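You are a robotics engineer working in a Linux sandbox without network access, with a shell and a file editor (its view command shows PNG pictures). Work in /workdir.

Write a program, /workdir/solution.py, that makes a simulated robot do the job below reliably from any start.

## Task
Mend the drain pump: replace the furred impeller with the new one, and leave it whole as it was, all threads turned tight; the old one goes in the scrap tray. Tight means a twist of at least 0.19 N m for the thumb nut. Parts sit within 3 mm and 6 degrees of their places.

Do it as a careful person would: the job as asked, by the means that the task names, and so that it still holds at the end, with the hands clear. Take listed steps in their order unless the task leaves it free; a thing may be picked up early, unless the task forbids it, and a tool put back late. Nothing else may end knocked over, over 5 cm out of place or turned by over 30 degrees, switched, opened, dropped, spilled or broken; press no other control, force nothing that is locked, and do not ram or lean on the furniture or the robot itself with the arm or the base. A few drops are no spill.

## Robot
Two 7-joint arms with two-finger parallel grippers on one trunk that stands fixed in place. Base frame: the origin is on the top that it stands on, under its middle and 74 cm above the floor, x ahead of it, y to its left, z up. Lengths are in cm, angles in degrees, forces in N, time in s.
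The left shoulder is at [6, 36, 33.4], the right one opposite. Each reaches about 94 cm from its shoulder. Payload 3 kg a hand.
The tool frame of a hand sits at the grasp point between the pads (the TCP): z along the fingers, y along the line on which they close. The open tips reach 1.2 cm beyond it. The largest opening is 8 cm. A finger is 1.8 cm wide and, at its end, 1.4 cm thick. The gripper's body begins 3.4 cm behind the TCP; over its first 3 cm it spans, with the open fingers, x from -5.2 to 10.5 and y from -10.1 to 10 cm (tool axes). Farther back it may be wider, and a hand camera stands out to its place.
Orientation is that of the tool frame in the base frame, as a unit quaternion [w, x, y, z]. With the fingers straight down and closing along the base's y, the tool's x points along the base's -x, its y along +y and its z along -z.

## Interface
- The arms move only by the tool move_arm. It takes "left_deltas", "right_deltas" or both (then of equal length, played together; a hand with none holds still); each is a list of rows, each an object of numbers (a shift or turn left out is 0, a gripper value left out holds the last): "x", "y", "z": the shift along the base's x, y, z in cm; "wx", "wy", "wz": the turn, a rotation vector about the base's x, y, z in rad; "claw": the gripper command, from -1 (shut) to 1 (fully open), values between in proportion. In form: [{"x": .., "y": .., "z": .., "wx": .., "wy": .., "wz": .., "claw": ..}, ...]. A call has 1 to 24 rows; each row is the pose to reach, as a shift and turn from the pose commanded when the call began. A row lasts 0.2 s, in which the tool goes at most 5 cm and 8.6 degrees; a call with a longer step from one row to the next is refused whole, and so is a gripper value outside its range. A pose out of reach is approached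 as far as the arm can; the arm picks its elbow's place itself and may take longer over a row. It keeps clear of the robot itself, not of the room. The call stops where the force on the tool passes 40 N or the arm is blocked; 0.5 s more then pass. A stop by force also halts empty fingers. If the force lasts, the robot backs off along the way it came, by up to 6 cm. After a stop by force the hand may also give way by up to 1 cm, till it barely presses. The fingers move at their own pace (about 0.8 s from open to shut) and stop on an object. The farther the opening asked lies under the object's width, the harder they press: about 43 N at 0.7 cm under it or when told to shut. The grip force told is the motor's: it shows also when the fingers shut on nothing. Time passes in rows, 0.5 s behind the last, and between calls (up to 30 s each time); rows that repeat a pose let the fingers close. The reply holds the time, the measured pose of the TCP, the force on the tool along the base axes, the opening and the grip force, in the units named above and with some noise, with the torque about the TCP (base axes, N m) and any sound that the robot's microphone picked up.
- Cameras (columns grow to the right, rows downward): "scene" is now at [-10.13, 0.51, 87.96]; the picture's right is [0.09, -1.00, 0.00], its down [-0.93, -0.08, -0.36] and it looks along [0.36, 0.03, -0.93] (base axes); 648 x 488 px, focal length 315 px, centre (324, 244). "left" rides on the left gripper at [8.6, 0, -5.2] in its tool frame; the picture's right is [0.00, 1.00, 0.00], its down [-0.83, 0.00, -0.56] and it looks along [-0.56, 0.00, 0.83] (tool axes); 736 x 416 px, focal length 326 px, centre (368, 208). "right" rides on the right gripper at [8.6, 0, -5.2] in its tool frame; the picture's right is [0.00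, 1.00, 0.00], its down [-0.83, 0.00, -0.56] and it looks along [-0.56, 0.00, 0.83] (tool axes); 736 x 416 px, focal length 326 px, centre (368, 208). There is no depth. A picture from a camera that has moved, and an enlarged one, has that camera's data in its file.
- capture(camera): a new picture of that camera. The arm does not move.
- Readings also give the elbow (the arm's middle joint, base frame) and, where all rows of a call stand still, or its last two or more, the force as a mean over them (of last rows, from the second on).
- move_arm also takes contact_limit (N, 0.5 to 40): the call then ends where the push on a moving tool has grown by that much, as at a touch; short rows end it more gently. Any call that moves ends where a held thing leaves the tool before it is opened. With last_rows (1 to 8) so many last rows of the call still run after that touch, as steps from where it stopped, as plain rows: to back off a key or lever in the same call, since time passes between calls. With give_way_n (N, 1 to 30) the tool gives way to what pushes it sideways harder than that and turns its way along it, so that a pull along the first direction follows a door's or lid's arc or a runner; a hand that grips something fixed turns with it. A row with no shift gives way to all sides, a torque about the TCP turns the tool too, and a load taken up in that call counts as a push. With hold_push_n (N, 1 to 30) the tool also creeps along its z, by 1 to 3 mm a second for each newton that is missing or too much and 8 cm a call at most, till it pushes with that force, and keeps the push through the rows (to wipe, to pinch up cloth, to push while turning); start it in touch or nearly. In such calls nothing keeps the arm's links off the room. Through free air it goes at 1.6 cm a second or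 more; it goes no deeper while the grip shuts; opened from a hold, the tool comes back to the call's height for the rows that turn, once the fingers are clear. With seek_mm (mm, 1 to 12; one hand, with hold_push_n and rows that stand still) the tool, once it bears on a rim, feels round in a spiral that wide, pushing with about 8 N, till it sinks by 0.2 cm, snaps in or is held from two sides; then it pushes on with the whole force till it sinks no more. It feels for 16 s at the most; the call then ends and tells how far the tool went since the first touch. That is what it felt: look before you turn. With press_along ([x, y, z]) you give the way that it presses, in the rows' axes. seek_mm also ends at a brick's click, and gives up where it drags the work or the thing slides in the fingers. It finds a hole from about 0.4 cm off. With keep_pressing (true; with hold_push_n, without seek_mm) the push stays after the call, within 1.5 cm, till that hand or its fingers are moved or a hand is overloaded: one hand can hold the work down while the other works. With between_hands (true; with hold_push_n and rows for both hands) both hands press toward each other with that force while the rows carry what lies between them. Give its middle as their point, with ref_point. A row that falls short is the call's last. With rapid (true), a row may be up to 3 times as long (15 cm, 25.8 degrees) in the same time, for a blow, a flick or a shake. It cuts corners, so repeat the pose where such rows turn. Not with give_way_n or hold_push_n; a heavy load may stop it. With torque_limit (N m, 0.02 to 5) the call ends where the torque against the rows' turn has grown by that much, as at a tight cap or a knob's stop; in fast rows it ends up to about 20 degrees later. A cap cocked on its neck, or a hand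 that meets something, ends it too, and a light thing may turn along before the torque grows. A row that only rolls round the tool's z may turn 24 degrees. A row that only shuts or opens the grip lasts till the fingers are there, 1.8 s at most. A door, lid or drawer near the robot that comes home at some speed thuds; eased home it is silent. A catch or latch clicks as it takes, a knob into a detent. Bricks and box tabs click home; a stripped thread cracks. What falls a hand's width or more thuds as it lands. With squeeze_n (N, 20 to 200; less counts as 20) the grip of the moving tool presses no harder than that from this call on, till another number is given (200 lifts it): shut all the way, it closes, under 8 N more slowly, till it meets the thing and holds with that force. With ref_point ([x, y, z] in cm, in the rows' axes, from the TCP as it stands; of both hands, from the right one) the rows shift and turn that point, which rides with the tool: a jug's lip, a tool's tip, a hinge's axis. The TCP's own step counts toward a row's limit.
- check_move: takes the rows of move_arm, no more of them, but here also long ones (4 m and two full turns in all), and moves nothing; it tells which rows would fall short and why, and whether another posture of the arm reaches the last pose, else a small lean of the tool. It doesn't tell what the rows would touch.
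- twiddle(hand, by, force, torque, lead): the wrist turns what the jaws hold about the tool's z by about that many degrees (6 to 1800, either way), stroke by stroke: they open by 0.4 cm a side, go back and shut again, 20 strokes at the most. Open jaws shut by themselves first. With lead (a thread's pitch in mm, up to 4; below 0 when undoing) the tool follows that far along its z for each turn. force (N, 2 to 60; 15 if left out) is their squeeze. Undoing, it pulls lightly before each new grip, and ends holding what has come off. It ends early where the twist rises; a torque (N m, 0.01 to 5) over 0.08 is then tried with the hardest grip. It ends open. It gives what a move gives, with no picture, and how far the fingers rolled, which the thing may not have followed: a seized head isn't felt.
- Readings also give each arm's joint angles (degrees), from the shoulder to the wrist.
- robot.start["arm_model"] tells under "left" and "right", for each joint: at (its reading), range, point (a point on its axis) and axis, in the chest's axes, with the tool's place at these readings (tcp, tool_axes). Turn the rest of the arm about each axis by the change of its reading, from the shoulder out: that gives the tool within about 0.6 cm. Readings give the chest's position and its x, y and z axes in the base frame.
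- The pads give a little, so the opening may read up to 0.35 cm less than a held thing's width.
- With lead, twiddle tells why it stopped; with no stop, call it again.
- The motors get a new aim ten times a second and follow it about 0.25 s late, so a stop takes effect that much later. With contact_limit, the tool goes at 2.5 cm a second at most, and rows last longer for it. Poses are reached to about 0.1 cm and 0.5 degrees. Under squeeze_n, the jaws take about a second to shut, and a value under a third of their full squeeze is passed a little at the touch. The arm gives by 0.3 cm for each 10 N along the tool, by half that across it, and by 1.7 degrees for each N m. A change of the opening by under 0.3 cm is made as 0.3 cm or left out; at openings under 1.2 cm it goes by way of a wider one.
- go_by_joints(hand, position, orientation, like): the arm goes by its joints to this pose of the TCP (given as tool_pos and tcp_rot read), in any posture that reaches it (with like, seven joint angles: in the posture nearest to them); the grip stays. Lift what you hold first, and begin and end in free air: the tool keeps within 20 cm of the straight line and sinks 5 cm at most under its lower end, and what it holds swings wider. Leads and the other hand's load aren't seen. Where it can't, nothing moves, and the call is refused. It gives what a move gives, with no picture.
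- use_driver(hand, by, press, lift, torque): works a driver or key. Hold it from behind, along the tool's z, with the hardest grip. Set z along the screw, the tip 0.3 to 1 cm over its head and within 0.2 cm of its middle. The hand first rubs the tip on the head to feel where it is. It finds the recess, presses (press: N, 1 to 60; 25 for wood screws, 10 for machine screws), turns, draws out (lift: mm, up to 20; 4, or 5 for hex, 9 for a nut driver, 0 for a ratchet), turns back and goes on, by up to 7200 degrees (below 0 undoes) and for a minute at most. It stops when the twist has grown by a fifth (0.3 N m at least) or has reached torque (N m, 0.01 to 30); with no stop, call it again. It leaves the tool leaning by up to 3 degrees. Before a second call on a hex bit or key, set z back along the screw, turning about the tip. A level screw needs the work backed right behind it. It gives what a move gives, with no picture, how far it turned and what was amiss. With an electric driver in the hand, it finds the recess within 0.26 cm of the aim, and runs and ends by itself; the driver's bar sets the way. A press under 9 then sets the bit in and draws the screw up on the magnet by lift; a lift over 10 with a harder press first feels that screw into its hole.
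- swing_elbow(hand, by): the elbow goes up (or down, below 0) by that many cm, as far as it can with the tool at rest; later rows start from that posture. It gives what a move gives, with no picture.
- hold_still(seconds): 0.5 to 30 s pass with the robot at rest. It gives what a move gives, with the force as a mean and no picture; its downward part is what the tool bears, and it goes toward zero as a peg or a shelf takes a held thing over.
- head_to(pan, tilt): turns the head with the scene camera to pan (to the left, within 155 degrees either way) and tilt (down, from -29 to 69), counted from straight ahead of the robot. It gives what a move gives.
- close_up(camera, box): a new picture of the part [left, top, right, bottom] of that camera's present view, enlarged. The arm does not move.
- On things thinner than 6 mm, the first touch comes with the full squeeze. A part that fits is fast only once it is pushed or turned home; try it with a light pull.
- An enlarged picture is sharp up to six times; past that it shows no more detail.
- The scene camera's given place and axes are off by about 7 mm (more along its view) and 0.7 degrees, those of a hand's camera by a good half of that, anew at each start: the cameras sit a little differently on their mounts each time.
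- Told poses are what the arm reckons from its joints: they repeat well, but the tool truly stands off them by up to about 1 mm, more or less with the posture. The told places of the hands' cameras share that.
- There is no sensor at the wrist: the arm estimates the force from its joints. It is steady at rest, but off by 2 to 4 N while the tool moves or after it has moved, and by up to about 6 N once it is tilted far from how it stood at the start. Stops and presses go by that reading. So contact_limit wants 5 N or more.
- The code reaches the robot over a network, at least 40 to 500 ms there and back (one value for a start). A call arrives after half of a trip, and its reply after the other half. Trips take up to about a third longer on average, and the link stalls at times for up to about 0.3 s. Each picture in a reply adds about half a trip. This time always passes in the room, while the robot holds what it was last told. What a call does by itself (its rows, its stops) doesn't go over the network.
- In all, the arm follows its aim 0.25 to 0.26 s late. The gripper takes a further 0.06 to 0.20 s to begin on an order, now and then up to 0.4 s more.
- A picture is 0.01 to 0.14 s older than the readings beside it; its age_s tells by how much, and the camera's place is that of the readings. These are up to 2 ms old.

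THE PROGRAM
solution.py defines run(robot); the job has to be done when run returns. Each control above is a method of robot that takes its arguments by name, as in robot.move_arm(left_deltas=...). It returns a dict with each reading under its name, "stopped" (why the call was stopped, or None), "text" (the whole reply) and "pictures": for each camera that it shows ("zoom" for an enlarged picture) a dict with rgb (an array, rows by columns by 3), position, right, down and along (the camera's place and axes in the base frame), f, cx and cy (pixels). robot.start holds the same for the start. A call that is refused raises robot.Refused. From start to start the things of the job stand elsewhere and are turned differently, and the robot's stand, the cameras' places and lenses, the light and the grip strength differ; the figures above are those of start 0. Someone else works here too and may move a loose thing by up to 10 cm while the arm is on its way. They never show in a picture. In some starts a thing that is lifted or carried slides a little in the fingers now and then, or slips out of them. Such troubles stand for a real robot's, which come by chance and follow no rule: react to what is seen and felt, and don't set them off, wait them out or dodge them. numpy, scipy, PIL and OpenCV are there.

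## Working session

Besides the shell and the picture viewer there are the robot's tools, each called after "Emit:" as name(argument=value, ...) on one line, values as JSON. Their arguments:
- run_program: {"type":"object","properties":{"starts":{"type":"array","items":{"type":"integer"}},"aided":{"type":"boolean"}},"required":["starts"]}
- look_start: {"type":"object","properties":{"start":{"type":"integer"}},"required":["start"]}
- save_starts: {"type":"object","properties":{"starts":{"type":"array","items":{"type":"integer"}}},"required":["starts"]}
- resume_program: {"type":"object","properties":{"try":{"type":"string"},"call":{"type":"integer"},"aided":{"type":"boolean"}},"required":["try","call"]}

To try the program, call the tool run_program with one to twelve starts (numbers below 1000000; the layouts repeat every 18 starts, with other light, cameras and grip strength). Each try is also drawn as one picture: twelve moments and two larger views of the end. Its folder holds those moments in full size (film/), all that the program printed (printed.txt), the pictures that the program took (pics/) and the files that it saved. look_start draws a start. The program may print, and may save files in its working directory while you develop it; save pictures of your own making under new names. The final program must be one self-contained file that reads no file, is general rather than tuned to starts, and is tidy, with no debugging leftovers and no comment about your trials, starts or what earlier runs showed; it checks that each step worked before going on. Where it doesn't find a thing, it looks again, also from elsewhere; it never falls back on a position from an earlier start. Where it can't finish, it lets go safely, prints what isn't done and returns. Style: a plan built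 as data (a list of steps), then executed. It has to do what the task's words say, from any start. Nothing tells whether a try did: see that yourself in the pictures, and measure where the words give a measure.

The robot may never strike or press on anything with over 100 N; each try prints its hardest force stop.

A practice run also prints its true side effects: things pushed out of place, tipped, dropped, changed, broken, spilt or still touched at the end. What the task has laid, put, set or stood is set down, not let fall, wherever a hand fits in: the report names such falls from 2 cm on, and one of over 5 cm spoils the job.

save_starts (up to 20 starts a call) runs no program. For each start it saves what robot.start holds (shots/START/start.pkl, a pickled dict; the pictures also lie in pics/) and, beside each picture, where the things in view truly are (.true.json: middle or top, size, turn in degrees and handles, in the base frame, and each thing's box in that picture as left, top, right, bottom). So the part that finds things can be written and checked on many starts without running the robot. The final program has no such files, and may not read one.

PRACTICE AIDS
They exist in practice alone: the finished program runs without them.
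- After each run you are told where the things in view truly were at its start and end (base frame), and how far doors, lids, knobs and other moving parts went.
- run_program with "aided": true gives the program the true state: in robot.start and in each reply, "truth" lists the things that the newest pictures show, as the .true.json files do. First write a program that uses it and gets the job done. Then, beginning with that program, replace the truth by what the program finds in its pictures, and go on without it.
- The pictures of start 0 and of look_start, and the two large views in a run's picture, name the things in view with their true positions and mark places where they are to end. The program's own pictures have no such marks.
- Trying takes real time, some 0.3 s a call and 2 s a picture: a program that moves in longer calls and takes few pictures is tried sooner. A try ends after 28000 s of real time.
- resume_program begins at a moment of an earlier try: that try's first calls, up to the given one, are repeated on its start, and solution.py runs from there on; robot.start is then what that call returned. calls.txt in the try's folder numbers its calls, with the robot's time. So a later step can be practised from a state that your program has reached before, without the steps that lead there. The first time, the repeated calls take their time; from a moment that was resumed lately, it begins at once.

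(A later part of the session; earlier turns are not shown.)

```bash
cd /workdir && cat my/p/c_vision.py; cat my/brief.sh my/tr.sh my/lg.sh my/t_log.py my/t_drop.py
```

```text
# ---------------------------------------------------------------- seeing

# Hue and strength are the angle and length of (log(red / green), log(blue / green)) against the picture's middle tone.
# Each colour: hue, its tolerance, least and most strength.
COLOURS = {"red": (-3, 28, 0.5, 9), "brass": (-80, 20, 0.28, 9), "tan": (-60, 25, 0.2, 0.8), "cream": (-70, 30, 0.1, 0.35),
           "green": (-150, 35, 0.15, 9), "blue": (130, 32, 0.3, 9)}
SEEN, DIRECTIONS = 0.55, 8


class View:
    """A hand camera's picture, with the tool at this place and the jaws so wide; fix is how the camera sits on its mount."""

    def __init__(self, picture, place, width, fix):
        axes = Rotation.from_matrix(np.array([picture["right"], picture["down"], picture["along"]], float).T)
        self.tool = pose(place, axes.as_matrix() @ CAMERA_MOUNT[:3, :3].T)
        self.mount, self.hand = self.tool @ CAMERA_MOUNT, (finger_shapes(width), self.tool)
        self.cam = self.mount @ fix
        self.focal, self.centre = picture["f"], np.array([picture["cx"], picture["cy"]], float)
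        self.size = np.array(picture["rgb"].shape[1::-1])
        smooth = cv2.GaussianBlur(picture["rgb"].astype(np.float32), (0, 0), 1.0)
        self.tone, levels = np.log(smooth + 20), np.log(smooth + 10)
        self.grain = max(float(np.median(np.abs(np.diff(self.tone, axis=1)).mean(2))), 0.0025)
        chroma = levels[..., [0, 2]] - levels[..., [1]]
        red, blue = np.moveaxis(chroma - np.median(chroma, axis=(0, 1)), 2, 0)
        self.hue, self.strength = np.degrees(np.arctan2(blue, red)), np.hypot(red, blue)
        self.light = levels[..., 1] - np.median(levels[..., 1])

    def project(self, points, cam=None):
        local = apply(inverse(self.cam if cam is None else cam), points)
        return local[..., :2] / np.maximum(local[..., 2:], 0.5) * self.focal + self.centre

    def inside(self, uv, margin=4):
        return np.all((uv > margin) & (uv < self.size - margin), axis=-1)

    def shows(self, points, bodies):
        return self.inside(self.project(points)) & ~hidden([self.hand, *bodies], self.cam[:3, 3], points)

    def likeness(self, kind):
        """How much each pixel looks like a colour, like paper or like an edge, from 0 to 1."""
        if kind in COLOURS:
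            hue, tolerance, least, most = COLOURS[kind]
            strong = np.minimum(2.5 * self.strength / least - 1.6, 4 - 3 * self.strength / most).clip(0, 1)
            return strong * np.exp(-(wrapped(self.hue - hue) / tolerance) ** 4)
        if kind == "grey":
            return (2 - self.strength / 0.11).clip(0, 1)
        if kind == "paper":
            return self.likeness("grey") * np.clip(self.light * 4, 0, 1)
        slope = np.sqrt(sum(np.square(d).mean(2) for d in np.gradient(self.tone, axis=(0, 1)))) / self.grain
        return cv2.dilate(np.clip(slope / 4 - 0.5, 0, 1), np.ones((3, 3)))

    def edge_maps(self):
        """For each direction, how near each pixel is to an edge that faces that way, rather than to clutter."""
        dv, du = np.gradient(self.tone, axis=(0, 1))
        slope = np.sqrt((du * du + dv * dv).mean(2)) + 1e-6
        edge, maps = np.clip(slope / self.grain / 3 - 0.7, 0, 1), []
        for k in range(DIRECTIONS):
            cos, sin = math.cos(k * math.pi / DIRECTIONS), math.sin(k * math.pi / DIRECTIONS)
            facing = np.square(du * cos + dv * sin).mean(2) / slope ** 2
            maps.append(cv2.GaussianBlur(cv2.dilate(edge * facing ** 5, np.ones((5, 5))), (0, 0), 1.5))
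        return np.array(maps) - 0.5 * np.mean(maps, axis=0)

    def uncovered(self, bodies):
        """The pixels in which none of these bodies shows."""
        v, u = np.mgrid[2:self.size[1]:4, 2:self.size[0]:4]
        rays = np.c_[(np.c_[u.ravel(), v.ravel()] - self.centre) / self.focal, np.ones(u.size)]
        covered = hidden([self.hand, *bodies], self.cam[:3, 3], apply(self.cam, 200 * rays)).reshape(u.shape)
        return 1 - cv2.resize(cv2.dilate(covered.astype(np.float32), np.ones((3, 3))), tuple(self.size))

    def steps_near(self, uv, normals, reach):
        """The places and strengths of the steps in tone along each normal."""
        offsets = np.arange(-reach - 2, reach + 3, dtype=float)
        profile = 0
        for side in (-2, 0, 2):
            at = (uv + side * normals[:, ::-1] * [1, -1] - 0.5)[:, None] + offsets[:, None] * normals[:, None]
            profile += cv2.remap(self.tone, at.astype(np.float32), None, cv2.INTER_LINEAR, borderMode=cv2.BORDER_REPLICATE) / 3
        slope = np.sqrt(np.square(profile[:, 2:] - profile[:, :-2]).mean(2)) / 2 / self.grain
        before, here, after = slope[:, :-2], slope[:, 1:-1], slope[:, 2:]
        peak = (here >= before) & (here > after) & (here > 2.5)
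        places = offsets[2:-2] + 0.5 * (before - after) / np.minimum(before - 2 * here + after, -1e-9) * peak
        return places, np.where(peak, here / (here + 6), 0)


def sweep(thing, views, bodies, middle, reach, step):
    """The upright pose within reach of middle at which the thing's marks match best, and how well: 1 for each view."""
    evidence = []
    for view in views:
        uncovered = view.uncovered(bodies)
        for kind, points in thing.marks.items():
            likeness = view.likeness(kind.removeprefix("not "))
            evidence.append((view, points, (-likeness if kind.startswith("not ") else 1.25 * likeness - 0.25) * uncovered))
    count = sum(len(points) for kind, points in thing.marks.items() if not kind.startswith("not "))

    def best_of(middle, reach, step, yaws):
        offsets = np.arange(-reach, reach + step / 2, step)
        places = middle + lattice(offsets, offsets, [0])
        scores = np.zeros((len(yaws), len(places)))
        for (k, yaw), (view, points, match) in itertools.product(enumerate(yaws), evidence):
            uv = view.project(places[:, None] + points @ rot("z", yaw).T) - 0.5
            scores[k] += cv2.remap(match, uv.astype(np.float32), None, cv2.INTER_LINEAR).sum(1) / count
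        k, i = np.unravel_index(scores.argmax(), scores.shape)
        near = (scores[k] >= scores[k, i] - 0.02) & (np.linalg.norm(places - places[i], axis=1) < 1)
        return places[near].mean(0), yaws[k], scores[k, i]

    turn = math.degrees(step / thing.radius)
    place, yaw, _ = best_of(np.array(middle, float), reach, step, np.arange(0, thing.symmetry, max(turn, 4)))
    place, yaw, score = best_of(place, 2 * step, step / 4, yaw + np.arange(-6, 7))
    return upright(*place, yaw), score


def orientations(part, least, most):
    """Evenly spread turns of a part with its tilt between these bounds."""
    spins = np.arange(0, part.symmetry, 60 / part.radius)
    return [rot("ZYZ", (toward, tilt, spin - toward)) for tilt in range(least, most + 1, 20) for spin in spins
            for toward in np.linspace(0, 360, max(1, round(16 * math.sin(math.radians(tilt)))), endpoint=False)]


def scan(part, views, turns, middle, supports, cover, reach, step=0.6):
    """Rough poses near middle, the likeliest first, at which a part may lie on the bench or on the supports."""
    centre, offsets = part.hull.mean(0), np.arange(-reach, reach + step / 2, step)
    places = middle + lattice(offsets, offsets, np.arange(step, 15, step))
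    gaps = distance(supports, places)
    wanted = (gaps > 0.1) & (np.minimum(gaps, places[:, 2]) < 3.5)
    places, gaps, evidence, found = places[wanted], gaps[wanted], [], []
    for view in views:
        maps = np.concatenate([view.edge_maps(), [view.likeness(part.colour) - 0.3]]) * view.uncovered(cover)
        local = apply(inverse(view.cam), places).astype(np.float32)
        evidence.append((view, np.vstack(maps).astype(np.float32), local, view.shows(places, supports + cover)))
    for turn in turns:
        height = -((part.hull - centre) @ turn[2]).min()
        lies = (places[:, 2] > height - step / 2) & ((places[:, 2] < height + step / 2) | (gaps < min(height, 2.5) + step))
        T, scores = pose(middle - turn @ centre, turn), np.zeros(len(places))
        for view, maps, local, shown in evidence:
            points, along = outline(part.shapes, T, view.cam[:3, 3], 0.25)
            some = np.linspace(0, len(points) - 1, 48).astype(int)
            points, along, inner = points[some], along[some], np.arange(48) % 4 == 0
            du, dv = (view.project(apply(T, points + 0.01 * along)) - view.project(apply(T, points))).T
            layers = np.where(inner, DIRECTIONS, np.round(np.arctan2(du, -dv) / math.pi * DIRECTIONS) % DIRECTIONS)
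            spokes = np.where(inner[:, None], 0.7, 1) * (points - centre) @ turn.T @ view.cam[:3, :3]
            x, y, z = (local[lies & shown, axis, None] + spokes[:, axis].astype(np.float32) for axis in range(3))
            if len(z):
                u, v = x / z * view.focal + (view.centre[0] - 0.5), y / z * view.focal + (view.centre[1] - 0.5)
                v = v.clip(0, view.size[1] - 1) + layers * view.size[1]
                scores[lies & shown] += cv2.remap(maps, u.astype(np.float32), v.astype(np.float32), cv2.INTER_NEAREST).mean(1) - 0.15
        for _ in range(3):
            best = scores.argmax()
            found.append((scores[best], pose(places[best] - turn @ centre, turn)))
            scores[np.abs(places - places[best]).max(1) < 2] = 0
    return [T for _, T in sorted(found, key=lambda pair: -pair[0])]


def fit(terms, spread, start=None, reaches=(8, 5, 3, 2)):
    """Fit outlines to edges. A term is (view, shapes, place, other bodies), where place(x) gives the camera's and the
    body's pose. spread is how far each number in x may be from 0. Gives x and the share of the outlines found."""
    spread = np.asarray(spread, float)
    x = np.zeros(len(spread)) if start is None else start
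    for reach in reaches:
        found = []
        for view, shapes, place, others in terms:
            cam, T = place(x)
            gap = 5 * apart(cam, T)[0] / view.focal
            points, along = outline(shapes, T, cam[:3, 3], gap, [view.hand, *others])
            keep = view.inside(view.project(apply(T, points), cam))
            if keep.sum() < 15:
                continue
            points, along = points[keep], along[keep]
            uv = view.project(apply(T, points), cam)
            normals = unit(view.project(apply(T, points + 0.01 * along), cam) - uv)[:, ::-1] * [-1, 1]
            moved = [view.project(apply(T, points), cam) for cam, T in map(place, x + np.diag(spread / 100))]
            slopes = 100 * ((np.array(moved) - uv) * normals).sum(2).T
            found.append((slopes, *view.steps_near(uv, normals, reach)))
        if not found:
            return x, 0.0
        slopes, places, strengths = (np.concatenate(column) for column in zip(*found))
        change = np.zeros(len(x))
        for width in np.geomspace(reach / 2, max(reach / 5, 0.6), 8):
            pull = strengths * np.exp(-0.5 * ((places - (slopes @ change)[:, None]) / width) ** 2)
            pull /= (pull.sum(1, keepdims=True) + 0.15) * 4 * width ** 2
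            change = np.linalg.solve(slopes.T @ (slopes * pull.sum(1, keepdims=True)) + np.eye(len(x)),
                                     slopes.T @ (pull * places).sum(1) - x / spread)
        x = x + change * spread
    return x, ((np.abs(places - (slopes @ change)[:, None]) < 1.3) & (strengths > 0)).any(1).mean()


def best_fit(terms, spread, tries, enough):
    """Fit from scattered starts until enough of the outline lies on edges."""
    starts = np.random.default_rng(0).normal(size=(tries, len(spread))) * spread
    starts[0] = 0
    best = None
    for start in starts:
        x, support = fit(terms, spread, start)
        if best is None or support > best[1]:
            best = x, support
        if best[1] >= enough:
            break
    return best


def fit_body(views, shapes, T, others, spread, tries=1, enough=0.75):
    """The pose near T at which a body fits the pictures, and the share of its outline found there."""
    terms = [(view, shapes, lambda x, view=view: (view.cam, T @ nudge(x)), others) for view in views]
    x, support = best_fit(terms, spread, tries, enough)
    return T @ nudge(x), support


#!/bin/bash
# brief.sh run [from-pattern] [n]: decisions only
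sed -n "/${2:-.}/,\$p" runs/$1/log.txt | grep -v "best_fit\| pic\|sweep\|true \|see_loose .* False\| ck \| mv \|refresh" | head -${3:-30} | sed -E "s/ cpu[0-9.]+//; s/'//g; s/  +/ /g; s/, /,/g; s/array//g" | cut -c1-${W:-150}
grep " ck " runs/$1/log.txt | sed -E 's/.*ck (left|right).*\(row [0-9]+: ([^;]*);.*/\1 \2/' | cut -c1-60| sort | uniq -c
#!/bin/bash
# tr.sh run nth before after: log around the nth trouble
n=$(grep -n '!!!!' runs/$1/log.txt | sed -n "$2p" | cut -d: -f1); echo "--- $1"
sed -n "$((n-$3)),$((n+$4))p" runs/$1/log.txt | grep -v "${5:-ZZZZ}" | sed -E "s/ cpu[0-9.]+//; s/'contact_limit'/cl/; s/'//g; s/  +/ /g; s/, /,/g" | cut -c1-${W:-165}
#!/bin/bash
# lg.sh run fromcall tocall [grep -v pattern]: compact log
awk -v a=$2 -v b=$3 '{n=substr($1,2)+0; if(n>=a&&n<=b) print}' runs/$1*/log.txt | grep -v "${4:-ZZZZ}" | sed -E "s/ cpu[0-9.]+//; s/'contact_limit'/cl/; s/'//g; s/  +/ /g; s/, /,/g" | cut -c1-${W:-170}
# ---- development hooks
import time as _time, pickle as _pickle
_LOG=open('log.txt','w'); _N=[0,0.0]; _JOB=[]
def _log(*a): print(f'[{_N[0]} {_N[1]:.0f}s]',*a,file=_LOG,flush=True)
def _p(T): return 'None' if T is None else f'({T[0,3]:.2f} {T[1,3]:.2f} {T[2,3]:.2f} y{yaw_of(T):.1f} l{float(tilt_of(T)):.1f})'
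class _Robot:
    def __init__(s,r): s._r=r; s.start=r.start; s.Refused=r.Refused
    def __getattr__(s,n):
        f=getattr(s._r,n)
        def g(**k):
            o=f(**k); _N[0]+=1; _N[1]=o.get('time',_N[1])
            if n=='move_arm':
                h='left' if 'left_deltas' in k else 'right'; rows=k[h+'_deltas']; opt={a:b for a,b in k.items() if 'deltas' not in a}
                extra=[l for l in o['text'].split('\n') if not l.startswith(('left_','right_','time','chest','head','stop','right joints','left joints'))]
                _log('  mv',h[0],len(rows),opt or '',o[h+'_tool_pos'],'F',o.get(h+'_mean force',o[h+'_contact_force']),'Tz',o[h+'_ft_torque'][2],'w',o[h+'_width'],'g',o[h+'_gripper_force'],'j',[round(o[h+'_joint angles'][i]) for i in (0,1,2,6)],'e',round(o[h+'_elbow'][2]),(o['stopped'] or '')[11:110],extra or '')
            elif n=='check_move' and 'short' in o['text']: _log('  ck',o['text'][:200].replace('\n',' '))
            elif n=='capture':
                _log('  pic')
                if 'truth' in o and _JOB and _JOB[0].worker:
                    t=o['truth']; t=t['things'] if isinstance(t,dict) else t; a=_JOB[0].worker
                    for x in t:
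                        if 'centre' in x: _TRUE[x['name']+(str(sum(y['name']==x['name'] for y in t[:[id(z) for z in t].index(id(x))])))]=x
                        if 'centre' in x and x['name'][:4] in ('thum','clam','pump','new ','furr') and (np.linalg.norm(x['centre']-a.T[:3,3]-a.T[:3,2]*4)<4.5 or x['tilt']>3) and 'box' not in x['name']: _log('     true',x['name'],x['centre'],'in tool',apply(inverse(a.T),x['centre']).round(2),x['yaw'],x['tilt'])
            return o
        return g
def _wrap(owner,name,show):
    f=getattr(owner,name) if not isinstance(owner,dict) else owner[name]
    def g(*a,**k):
        t=_time.process_time(); r=f(*a,**k); _log(name,show(r,*a),f'cpu{_time.process_time()-t:.1f}'); return r
    g.__name__=name
    if isinstance(owner,dict): owner[name]=g
    else: setattr(owner,name,g)
_wrap(globals(),'sweep',lambda r,t,*a:f'{t.name} {_p(r[0])} {r[1]:.2f}')
_wrap(globals(),'best_fit',lambda r,*a:f'{np.round(r[0],2).tolist()} {r[1]:.2f}')
for _n in ('see_on_pump','see_loose'): _wrap(Bench,_n,lambda r,s,v,t,*a:f'{t.name} {r} {_p(t.T)}')
_wrap(Bench,'refresh_pump',lambda r,s,*a:_p(s.pump.T))
_wrap(Bench,'calibrate',lambda r,s,a:f'{a.side} {_p(s.pump.T)} {a.fix[:3,3].round(3)} {Rotation.from_matrix(a.fix[:3,:3]).as_rotvec(degrees=True).round(3)}')
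_wrap(Job,'check_hold',lambda r,s,v,p:f'{p.name} askew={p.askew} {_p(p.offset)}')
_wrap(Job,'go_over',lambda r,s,p,*a:f'{p.name} {r is not None and (s.worker.side,p.grips.index(p.grip),np.round(s.worker.angles(p.T@r)),round(float(tilt_of(most_upright(p,r)))))}')
_wrap(Job,'stroke_ends',lambda r,*a:np.round(r))
_look0=Arm.look
def _look(s):
    v=_look0(s)
    if _JOB: _pickle.dump(dict(tool=s.T,fix=s.fix,width=s.width,things={n:(t.T,getattr(t.carrier,'name',getattr(t.carrier,'side',None))) for n,t in _JOB[0].things.items() if t.offset is not None}),open(f'st{_N[0]:03d}.pkl','wb'))
    return v
Arm.look=_look
_init0=Job.__init__
def _init(s,r): _init0(s,r); _JOB.append(s)
Job.__init__=_init
_rec0=Job.recover
def _rec(s):
    import sys; _log('!!!! TROUBLE',sys.exc_info()[1]); _rec0(s)
Job.recover=_rec
def _step(f):
    def g(job,*a): _log('====',f.__name__,*[t.name for t in a]); return f(job,*a)
    g.__name__=f.__name__; return g
PLAN[:]=[(_step(f),*n) for f,*n in PLAN]
_run0=run
def run(robot): _run0(_Robot(robot))
_TRUE={}
def _truth_of(name):
    k={'left nut':'thum','right nut':'thum','clamp plate':'clam','pump housing':'pump h','furred impeller':'furr','new impeller':'new '}.get(name,'zzz')
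    return [(x['centre'],x['yaw'],x['tilt']) for n,x in _TRUE.items() if n.startswith(k)]
_wrap(Bench,'see_fallen',lambda r,s,v,t,T,reach,d:f'{t.name} reach{reach} {r[0]:.2f} {_p(r[1])} TRUE {_truth_of(t.name)}')
_wrap(Bench,'note_lie',lambda r,s,t,T:f'{t.name} {_p(t.T)} on {getattr(t.carrier,"name",None)}')
_shove0=Job.shove
def _shove(s,p): _log('SHOVE',p.name,_p(p.T)); _shove0(s,p)
Job.shove=_shove
_wrap(Job,'bring_over',lambda r,s,p,pl,c,*a:f'{p.name} {getattr(c,"name",None)} {None if r is None else (_p(r@p.offset),np.round(s.worker.angles(r)))}')
# ---- development: practice drops
_SALT,_P,_TILT=2,0.35,0.0
_rng=[]; _done=set(); _phase=['']
_move0=Arm.move; _travel0=Bench.travel; _lift0=Job.lift
_armed=[None]
def _drop(arm,poses,k):
    part=_JOB[0].carried_by(arm)[0]
    if k: _move0(arm,poses[:k])if k<3 else _move0(arm,poses[:k-2])
    some=poses[max(0,k-2) if k>=3 else k:k+3] or [arm.aim]
    some=some+[some[-1]]*3
    rows=arm.rows(some); r=next(iter(rows.values()))
    for x in r[1:]: x['claw']=min(1,(arm.width+2)/4-1)
    arm.read(arm.robot.move_arm(**rows)); arm.aim=arm.T
    _move0(arm,[arm.aim],0)
    _log('DROPPED',part.name,_p(part.T))
    raise Trouble('practice drop')
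def _move(s,poses,opening=None,**o):
    if _armed[0] and not o and _JOB[0].carried_by(s) and opening is None:
        rng=_rng[0]; mode,n=_armed[0]
        if n>0: _armed[0]=(mode,n-1)
        else:
            _armed[0]=None
            if mode=='tilt':
                _move0(s,poses); T=s.aim
                for _ in range(30):
                    R=pointing_down(s.yaw+rng.uniform(-30,30),rng.choice([-1,1,1])*rng.uniform(45,80),rng.uniform(-50,50)); G=pose(T[:3,3]+(0,0,9),R)
                    way=stretch(T,raised(T,9))+stretch(raised(T,9),G)
                    if np.isfinite(_JOB[0].effort(s,np.array(way),s.width,_JOB[0].carried_by(s))).all() and _JOB[0].first_barred(s,way)==len(way): _move0(s,way); break
                _drop(s,[s.aim],0)
            _drop(s,poses,int(rng.integers(0,len(poses))))
    return _move0(s,poses,opening,**o)
Arm.move=_move
def _lift(s,part):
    if not _rng: _rng.append(np.random.default_rng([_SALT,int(abs(sum(s.arms[0].robot.start['pictures']['scene']['position']))*1000)]))
    key=(part.name,len([1 for p in s.parts if p.name=='new impeller' and p.carrier is s.pump]))
    _armed[0]=None
    if key not in _done:
        _done.add(key); u=_rng[0].random(3)
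        if u[0]<_P: _armed[0]=('tilt',1) if u[1]<_TILT else ('plain',int(u[2]>0.2))
    _lift0(s,part)
Job.lift=_lift
```

```bash
cd /workdir && my/brief.sh 038_start2 . 60; my/tr.sh 038_start2 1 8 3; ls runs/038_start2 runs/038_start2/film | head -60
```

```text
[14 878s] see_fallen new impeller reach15 0.86 (16.83 -28.30 1.94 y82.1 l129.3) TRUE [([17.8,-28.8,1.3],-118.0,129)]
[26 913s] see_fallen new impeller reach3 0.86 (16.96 -28.26 2.04 y82.0 l129.8) TRUE [([17.8,-28.8,1.3],-118.0,129)]
[26 913s] note_lie new impeller (16.96 -28.26 2.04 y82.0 l129.8) on None
[26 913s] ==== press_on new impeller
[48 917s] go_over new impeller False
[48 917s] SHOVE new impeller (16.96 -28.26 2.04 y82.0 l129.8)
[93 975s] see_fallen new impeller reach15 0.74 (14.68 -23.56 1.94 y-174.9 l130.7) TRUE [([15.8,-23.5,1.3],-86.0,130)]
[122 1014s] see_fallen new impeller reach3 0.83 (14.77 -23.53 2.01 y-178.0 l130.5) TRUE [([15.8,-23.5,1.3],-86.0,130)]
[122 1014s] note_lie new impeller (14.77 -23.53 2.01 y-178.0 l130.5) on None
[132 1035s] go_over new impeller (left,1,([ 3.,41.,1.]),55)
[133 1035s] see_loose new impeller True (14.78 -23.52 2.01 y-177.5 l130.5)
[139 1048s] bring_over new impeller pump None
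[147 1055s] !!!! TROUBLE the left arm was stopped: stopped in row 10 (left hand): the arm was blocked (forearm on something outside); the commanded po
[148 1057s] ==== press_on new impeller
[148 1057s] bring_over new impeller pump None
[152 1064s] check_hold new impeller askew=True (0.93 0.00 0.74 y-156.2 l90.3)
[152 1064s] bring_over new impeller None ((44.15 13.41 1.71 y-30.4 l55.0),([-30.,-35.,-0.]))
[153 1067s] !!!! TROUBLE the left arm was stopped: stopped in row 3 (left hand): the arm was blocked (forearm on something outside); the commanded pos
[154 1069s] ==== press_on new impeller
[154 1069s] bring_over new impeller pump None
[167 1082s] check_hold new impeller askew=True (0.93 -0.00 0.74 y-151.9 l90.3)
[167 1082s] bring_over new impeller None ((59.15 -25.59 1.61 y-30.0 l55.0),([-30.,-35.,0.]))
[169 1089s] !!!! TROUBLE the left arm was stopped: stopped in row 15 (left hand): the arm was blocked (forearm on something outside); the commanded po
[170 1092s] ==== press_on new impeller
[170 1092s] bring_over new impeller pump None
[174 1096s] check_hold new impeller askew=True (0.93 -0.00 0.74 y-151.8 l90.3)
[174 1096s] bring_over new impeller None ((59.15 -25.59 1.61 y-30.2 l55.0),([-30.,-35.,-0.]))
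[176 1102s] !!!! TROUBLE the left arm was stopped: stopped in row 9 (left hand): the arm was blocked (forearm on something outside); the commanded pos
[177 1105s] ==== press_on new impeller
[177 1105s] bring_over new impeller pump None
[181 1108s] check_hold new impeller askew=True (0.93 -0.00 0.74 y-152.2 l90.4)
[181 1108s] bring_over new impeller None ((59.15 -25.59 1.60 y-30.4 l55.0),([-30.,-35.,-0.]))
[183 1115s] !!!! TROUBLE the left arm was stopped: stopped in row 14 (left hand): the arm was blocked (forearm on something outside); the commanded po
[184 1118s] ==== press_on new impeller
[184 1118s] bring_over new impeller pump None
[188 1122s] check_hold new impeller askew=True (0.93 -0.00 0.74 y-156.9 l90.3)
[188 1122s] bring_over new impeller None ((59.15 -25.59 1.59 y-30.4 l55.0),([-30.,-35.,-0.]))
[204 1150s] see_fallen new impeller reach15 0.91 (58.61 -24.70 -0.00 y44.0 l0.0) TRUE [([58.6,-24.7,1.3],-106.0,0)]
[217 1173s] see_fallen new impeller reach3 0.95 (58.61 -24.70 -0.01 y44.0 l0.0) TRUE [([58.6,-24.7,1.3],-106.0,0)]
[217 1173s] note_lie new impeller (58.61 -24.70 0.00 y44.0 l0.0) on None
[229 1199s] calibrate right (38.17 -22.57 -0.09 y45.1 l0.0) [-0.066 0.148 0.788] [0.499 0.226 0.173]
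[231 1204s] go_over new impeller (right,0,([59.,-0.,0.]),0)
[232 1204s] see_loose new impeller True (58.62 -24.72 -0.00 y44.0 l0.0)
[241 1220s] check_hold new impeller askew=False (-0.05 -0.01 2.70 y-165.5 l179.7)
[241 1220s] bring_over new impeller pump ((38.17 -22.57 7.62 y45.1 l0.0),([60.,-0.,0.]))
[253 1243s] see_on_pump new impeller True (38.17 -22.61 7.81 y45.6 l0.0)
      1 left joint 3, 7 at its end (1 is at the shoulder)
     73 left the arm would meet the other arm
      7 left the arm would meet the robot's body
--- 038_start2
[139 1048s] bring_over new impeller pump None
[140 1048s] ck left hand would fall short: row 3,4,5,6,7,8,9,10,11,12,13,14,15,16 (row 3: the arm would meet the other arm; short by 2.6 cm and 0.0 degrees; another 
[141 1048s] ck left hand would fall short: row 3,4,5,6,7,8,9,10,11,12,13,14,15,16 (row 3: the arm would meet the other arm; short by 2.6 cm and 0.0 degrees; another 
[142 1048s] ck left hand would fall short: row 3,4,5,6,7,8,9,10,11,12,13,14,15,16,17 (row 3: the arm would meet the other arm; short by 2.6 cm and 0.0 degrees; anoth
[143 1048s] ck left hand would fall short: row 3,4,5,6,7,8,9,10,11,12,13,14,15,16,17 (row 3: the arm would meet the other arm; short by 2.6 cm and 0.0 degrees; anoth
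[144 1048s] ck left hand would fall short: row 3,4,5,6,7,8,9,10,11,12,13,14,15,16,17 (row 3: the arm would meet the other arm; short by 2.6 cm and 0.0 degrees; anoth
[145 1048s] ck left hand would fall short: row 3,4,5,6,7,8,9,10,11,12,13,14,15,16,17 (row 3: the arm would meet the other arm; short by 5.6 cm and 0.0 degrees; anoth
[147 1055s] mv l 18 [27.81,-7.99,8.36] F [1.8,0.8,0.6] Tz 0.05 w 3.82 g 41.7 j [-14,64,74,93] e 45 row 10 (left hand): the arm was blocked (forearm on something outs
[147 1055s] !!!! TROUBLE the left arm was stopped: stopped in row 10 (left hand): the arm was blocked (forearm on something outside); the commanded pose is now the m
[148 1057s] mv l 12 {cl: 15} [27.8,-8.05,9.23] F [2.3,0.7,-0.3] Tz 0.08 w 3.82 g 41.1 j [-14,63,75,93] e 46 row 4 (left hand): the arm was blocked; the commanded pos
[148 1057s] ==== press_on new impeller
[148 1057s] bring_over new impeller pump None
runs/038_start2:
calls.txt
film
film.png
log.txt
pics
printed.txt
solution.py
st008.pkl
st011.pkl
st014.pkl
st018.pkl
st022.pkl
st026.pkl
st087.pkl
st090.pkl
st093.pkl
st115.pkl
st119.pkl
st122.pkl
st133.pkl
st136.pkl
st152.pkl
st167.pkl
st174.pkl
st181.pkl
st188.pkl
st196.pkl
st200.pkl
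st204.pkl
st208.pkl
st213.pkl
st217.pkl
st223.pkl
st226.pkl
st229.pkl
st232.pkl
st235.pkl
st241.pkl
st253.pkl

runs/038_start2/film:
00_860s.png
01_906s.png
02_906s.png
03_958s.png
04_1009s.png
05_1009s.png
06_1064s.png
07_1064s.png
08_1120s.png
09_1184s.png
10_1184s.png
11_1244s.png
```

```bash
cd /workdir && W=200 my/lg.sh 038_start2 132 190 " ck \|best_fit\|true" | head -70
```

```text
[132 1035s] mv l 6 [16.0,-23.4,7.91] F [4.1,1.3,1.5] Tz 0.25 w 6.0 g 0.1 j [49,41,25,54] e 52 
[132 1035s] go_over new impeller (left,1,array([ 3.,41.,1.]),55)
[133 1035s] pic
[133 1035s] sweep new impeller (15.04 -23.56 2.01 y23.8 l0.0) 0.91
[133 1035s] see_loose new impeller True (14.78 -23.52 2.01 y-177.5 l130.5)
[134 1038s] mv l 7 {cl: 8.0} [15.95,-23.47,4.54] F [3.3,0.9,1.7] Tz 0.08 w 6.0 g 0.1 j [49,46,25,52] e 50 
[135 1042s] mv l 14 {cl: 8.0} [15.95,-23.41,2.01] F [3.4,1.7,0.7] Tz 0.21 w 6.0 g 0.0 j [50,49,24,52] e 49 
[136 1042s] pic
[137 1044s] mv l 1 {squeeze_n: 200} [15.97,-23.42,2.03] F [3.42,1.69,0.83] Tz 0.23 w 3.82 g 41.1 j [50,48,24,52] e 49 
[138 1046s] mv l 5 {cl: 38} [15.93,-23.44,4.49] F [3.5,-0.1,-0.9] Tz -0.03 w 3.82 g 40.9 j [49,45,25,53] e 50 
[139 1048s] mv l 3 [15.98,-23.45,8.01] F [2.7,-0.1,0.2] Tz 0.01 w 3.82 g 40.7 j [48,41,25,54] e 52 
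[139 1048s] bring_over new impeller pump None
[147 1055s] mv l 18 [27.81,-7.99,8.36] F [1.8,0.8,0.6] Tz 0.05 w 3.82 g 41.7 j [-14,64,74,93] e 45 row 10 (left hand): the arm was blocked (forearm on something outside); the commanded pose is now t [
[147 1055s] !!!! TROUBLE the left arm was stopped: stopped in row 10 (left hand): the arm was blocked (forearm on something outside); the commanded pose is now the measured one
[148 1057s] mv l 12 {cl: 15} [27.8,-8.05,9.23] F [2.3,0.7,-0.3] Tz 0.08 w 3.82 g 41.1 j [-14,63,75,93] e 46 row 4 (left hand): the arm was blocked; the commanded pose is now the measured one [the left
[148 1057s] ==== press_on new impeller
[148 1057s] bring_over new impeller pump None
[151 1064s] mv l 12 [44.45,13.28,8.84] F [1.1,-0.6,-0.9] Tz 0.01 w 3.82 g 40.6 j [-40,29,58,118] e 59 [hardest press of base,trunk or arm so far: 64 N]
[152 1064s] pic
[152 1064s] check_hold new impeller askew=True (0.93 0.00 0.74 y-156.2 l90.3)
[152 1064s] bring_over new impeller None ((44.15 13.41 1.71 y-30.4 l55.0),array([-30.,-35.,-0.]))
[153 1067s] mv l 7 {cl: 6} [43.47,12.35,8.65] F [1.3,0.3,-0.1] Tz -0.12 w 3.82 g 40.6 j [-39,30,60,118] e 59 row 3 (left hand): the arm was blocked (forearm on something outside); the commanded pose i
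[153 1067s] !!!! TROUBLE the left arm was stopped: stopped in row 3 (left hand): the arm was blocked (forearm on something outside); the commanded pose is now the measured one
[154 1069s] mv l 12 {cl: 15} [43.38,12.35,11.77] F [0.6,-1.1,-1.5] Tz 0.04 w 3.82 g 40.5 j [-52,30,71,108] e 59 row 8 (left hand): the arm was blocked; the commanded pose is now the measured one [the 
[154 1069s] ==== press_on new impeller
[154 1069s] bring_over new impeller pump None
[165 1080s] mv l 24 [59.47,-25.84,29.76] F [1.8,-0.3,1.1] Tz 0.09 w 3.82 g 40.1 j [-99,-45,139,10] e 51 [hardest press of base,trunk or arm so far: 64 N]
[166 1082s] mv l 7 [59.46,-25.77,8.78] F [0.4,0.5,-0.7] Tz -0.01 w 3.82 g 40.4 j [-106,-63,150,8] e 41 [hardest press of base,trunk or arm so far: 64 N]
[167 1082s] pic
[167 1082s] check_hold new impeller askew=True (0.93 -0.00 0.74 y-151.9 l90.3)
[167 1082s] bring_over new impeller None ((59.15 -25.59 1.61 y-30.0 l55.0),array([-30.,-35.,0.]))
[168 1085s] mv l 8 {cl: 6} [59.5,-25.75,5.48] F [1.3,0.3,0.0] Tz -0.08 w 3.82 g 40.9 j [-106,-67,150,9] e 39 [hardest press of base,trunk or arm so far: 64 N]
[169 1089s] mv l 15 {cl: 6} [59.44,-25.93,3.31] F [0.6,-0.9,0.0] Tz 0.05 w 3.82 g 40.8 j [-107,-70,150,10] e 37 row 15 (left hand): the arm was blocked (forearm on something outside); the commanded po
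[169 1089s] !!!! TROUBLE the left arm was stopped: stopped in row 15 (left hand): the arm was blocked (forearm on something outside); the commanded pose is now the measured one
[170 1092s] mv l 12 {cl: 15} [59.5,-25.92,9.26] F [1.7,-0.2,-0.8] Tz -0.02 w 3.82 g 40.1 j [-105,-63,148,8] e 41 [the left forearm leant on something,up to 8 N,hardest press of base,trunk or arm so fa
[170 1092s] ==== press_on new impeller
[170 1092s] bring_over new impeller pump None
[173 1096s] mv l 3 [59.48,-25.67,8.78] F [1.4,0.7,1.3] Tz -0.12 w 3.82 g 40.4 j [-113,-60,158,23] e 43 [hardest press of base,trunk or arm so far: 64 N]
[174 1096s] pic
[174 1096s] check_hold new impeller askew=True (0.93 -0.00 0.74 y-151.8 l90.3)
[174 1096s] bring_over new impeller None ((59.15 -25.59 1.61 y-30.2 l55.0),array([-30.,-35.,-0.]))
[175 1099s] mv l 8 {cl: 6} [59.5,-25.8,5.44] F [0.8,0.3,0.3] Tz -0.12 w 3.82 g 40.8 j [-114,-64,159,23] e 40 [hardest press of base,trunk or arm so far: 64 N]
[176 1102s] mv l 15 {cl: 6} [59.65,-25.63,4.18] F [0.1,0.0,0.3] Tz -0.07 w 3.82 g 40.1 j [-114,-66,159,24] e 40 row 9 (left hand): the arm was blocked (forearm on something outside); the commanded pos
[176 1102s] !!!! TROUBLE the left arm was stopped: stopped in row 9 (left hand): the arm was blocked (forearm on something outside); the commanded pose is now the measured one
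[177 1105s] mv l 12 {cl: 15} [59.63,-25.59,10.17] F [1.6,0.8,-0.5] Tz -0.1 w 3.82 g 40.6 j [-113,-58,158,22] e 44 [hardest press of base,trunk or arm so far: 64 N]
[177 1105s] ==== press_on new impeller
[177 1105s] bring_over new impeller pump None
[180 1108s] mv l 3 [59.46,-25.79,8.78] F [1.4,0.0,0.6] Tz -0.16 w 3.82 g 40.7 j [-116,-59,161,29] e 43 [hardest press of base,trunk or arm so far: 64 N]
[181 1108s] pic
[181 1108s] check_hold new impeller askew=True (0.93 -0.00 0.74 y-152.2 l90.4)
[181 1108s] bring_over new impeller None ((59.15 -25.59 1.60 y-30.4 l55.0),array([-30.,-35.,-0.]))
[182 1111s] mv l 8 {cl: 6} [59.45,-25.73,5.37] F [0.9,-1.0,-0.4] Tz 0.04 w 3.82 g 39.9 j [-115,-63,160,25] e 41 [hardest press of base,trunk or arm so far: 64 N]
[183 1115s] mv l 15 {cl: 6} [59.76,-25.75,3.64] F [0.5,0.1,0.5] Tz -0.06 w 3.82 g 40.7 j [-115,-66,159,26] e 39 row 14 (left hand): the arm was blocked (forearm on something outside); the commanded po
[183 1115s] !!!! TROUBLE the left arm was stopped: stopped in row 14 (left hand): the arm was blocked (forearm on something outside); the commanded pose is now the measured one
[184 1118s] mv l 12 {cl: 15} [59.7,-25.69,9.62] F [1.9,-0.3,-0.9] Tz -0.1 w 3.82 g 40.4 j [-113,-59,158,24] e 43 [the left forearm leant on something,up to 6 N,hardest press of base,trunk or arm so fa
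[184 1118s] ==== press_on new impeller
[184 1118s] bring_over new impeller pump None
[187 1122s] mv l 3 [59.48,-25.84,8.72] F [0.9,0.9,1.0] Tz 0.01 w 3.82 g 40.0 j [-118,-58,164,33] e 43 [hardest press of base,trunk or arm so far: 64 N]
[188 1122s] pic
[188 1122s] check_hold new impeller askew=True (0.93 -0.00 0.74 y-156.9 l90.3)
[188 1122s] bring_over new impeller None ((59.15 -25.59 1.59 y-30.4 l55.0),array([-30.,-35.,-0.]))
[189 1124s] mv l 7 {cl: 6} [59.39,-25.71,5.45] F [-0.1,0.6,0.4] Tz 0.0 w 3.82 g 40.6 j [-117,-63,162,30] e 41 [hardest press of base,trunk or arm so far: 64 N]
[190 1128s] mv l 15 {cl: 6} [59.48,-25.78,2.75] F [0.6,0.0,0.7] Tz -0.02 w 3.82 g 40.6 j [-117,-67,162,31] e 39 [hardest press of base,trunk or arm so far: 64 N]
```

View /workdir/runs/038_start2/film.png

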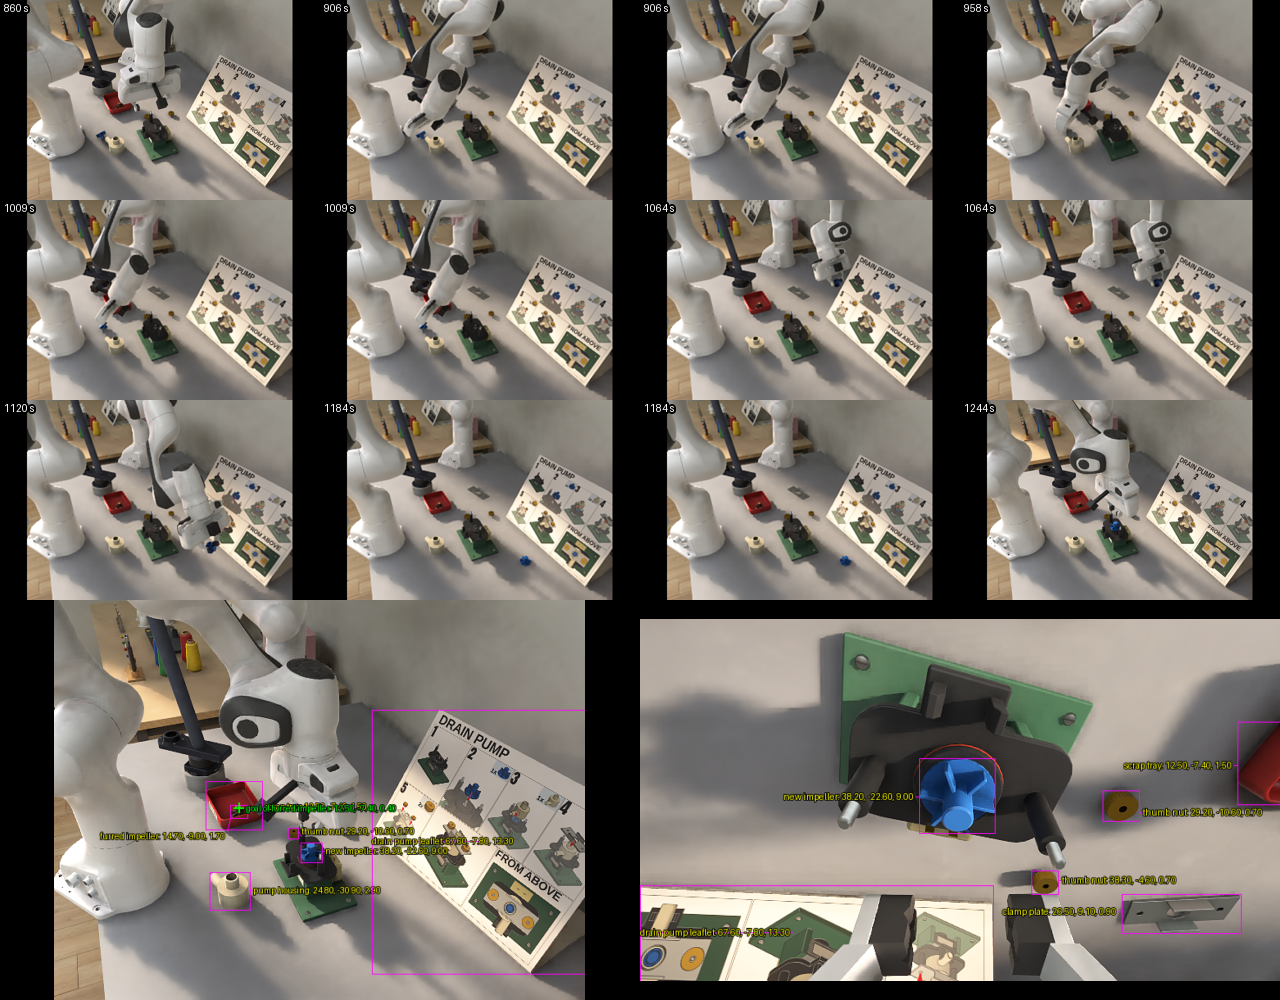

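```bash
cd /workdir && sed -n '145,156p' runs/038_start2/calls.txt | cut -c1-400; cat my/mkresume.py; cat my/reach.py | head -60
```

```text
145 325.2 s move_arm
146 328.9 s move_arm
147 330.6 s move_arm
148 334.7 s move_arm
149 335.9 s move_arm
150 339.5 s move_arm
151 340.7 s move_arm
152 341.8 s move_arm
153 343.0 s move_arm
154 347.0 s move_arm
155 348.4 s move_arm
156 352.0 s move_arm
"""mkresume.py rundir call : writes my/t_res.py, which rebuilds the Job at the last picture up to that call"""
import sys,pickle,glob,os,re,base64
import numpy as np
run,call=sys.argv[1],int(sys.argv[2])
sts=[c for c in sorted(int(os.path.basename(x)[2:-4]) for x in glob.glob(f'runs/{run}/st*.pkl')) if c<=call]
st=pickle.load(open(f'runs/{run}/st{sts[-1]:03d}.pkl','rb'))
s0=pickle.load(open('shots/0/start.pkl','rb'))
fixes={}
for l in open(f'runs/{run}/log.txt'):
    m=re.match(r'\[(\d+) .*\] calibrate (\w+) \(.*\) \[(.*)\] \[(.*)\]',l)
    if m and int(m[1])<=call: fixes[m[2]]=[float(x) for x in (m[3]+' '+m[4]).split()]
n=int(run.split('start')[1]); p=f'shots/{n}/start.pkl'
if os.path.exists(p): s0=pickle.load(open(p,'rb'))
things={n:(T.round(4).tolist(),c) for n,(T,c) in st['things'].items()}
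open('my/t_res.py','w').write(f'''
def _resumed(robot):
    r=robot.hold_still(seconds=0.5); robot.start.update(r)
    robot.start.setdefault('arm_model',{ {k:{a:np.array(b).tolist() for a,b in v.items()} for k,v in s0['arm_model'].items() if k in ('left','right')} })
    job=Job(robot); by={{**job.things,**{{a.side:a for a in job.arms}}}}
    for n,(T,c) in {things}.items(): job.things[n].stand(np.array(T),by.get(c))
    for a in job.arms:
        if a.side in {fixes}: a.fix,a.calibrated=nudge({fixes}[a.side]),True
    b0=job.bareness
    job.bareness=lambda views,places,radius: b0(views,places,radius) if views else 1.0*np.all(np.abs(apply(inverse(job.pump.T),places)[:,:2])<(30,55),axis=1)
    return job
def _finish(robot,side,name,step,last=99):
    robot=_Robot(robot); job=_resumed(robot); job.worker=[a for a in job.arms if a.side==side][0]
    if name: job.things[name].lost=True
    for s in PLAN[step:last]:
        if not attempt(job,s): print('FAILED',title(s)); return
    print('done')
''')
"""reach.py run:call:part[:n] : can the fallen part (or n random falls) be grasped or shoved, by the model"""
from fall import *
def can_grasp(job,part):
    best=np.inf
    for part.grip in part.grips:
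        own=grasp_costs(part); o=np.isfinite(own)
        if o.any():
            for arm in job.arms: best=min(best,(own[o]+job.effort_to_work(arm,part.T@part.grip.grasps[o],part,None)).min())
        if np.isfinite(best): break
    return best
def can_shove(job,part):
    out=[]
    for arm in job.arms:
        s,e,c=job.shoves(arm,part); k=c.argmin()
        if np.isfinite(c[k]): out.append((arm.side[0],int(np.isfinite(c).sum()),round(c[k]),np.round(arm.angles(s[k])).tolist(),s[k][:2,3].round().tolist(),(e[k]-s[k])[:2,3].round(1).tolist()))
    return out
LIES={'nut':(0,90,180),'clamp':(0,180),'pump':(0,90,90,128),'imp':(0,129)}
if __name__=='__main__':
  for a in sys.argv[1:]:
    run,call,name,*n=a.split(':'); job,S=bench_at(run,int(call),1); part=[p for p in job.parts if p.name.startswith(name)][0]
    if not n:
        t=time.time(); print(a,part.centre.round(1),can_grasp(job,part),can_shove(job,part),round(time.time()-t)); continue
    rng=np.random.default_rng(1); res=[0,0,0]; lies=[v for k,v in LIES.items() if k in part.name][0] if 'imp' not in part.name else LIES['imp']
    while sum(res)<int(n[0]):
        turn=rot('ZYZ',(rng.uniform(0,360),rng.choice(lies),rng.choice([90,270,180]))); az=rng.uniform(0,6.28); far=rng.uniform(7,25); last=None
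        for r in np.arange(4,far,0.5):
            T=pose(job.pump.T[:3,3]*(1,1,0)+(r*math.cos(az),r*math.sin(az),-(part.hull@turn[2]).min()),turn); h=apply(T,part.hull)
            if distance(job.bodies(part),h).min()>0.02: last=T
            elif last is not None: break
        if last is None: continue
        part.stand(last); g=can_grasp(job,part)
        k=0 if np.isfinite(g) else 1 if can_shove(job,part) else 2; res[k]+=1
        if k==2: print('   stuck',part.centre.round(1),round(float(tilt_of(last))))
    print(a,'grasp/shove/stuck',res,flush=True)
```

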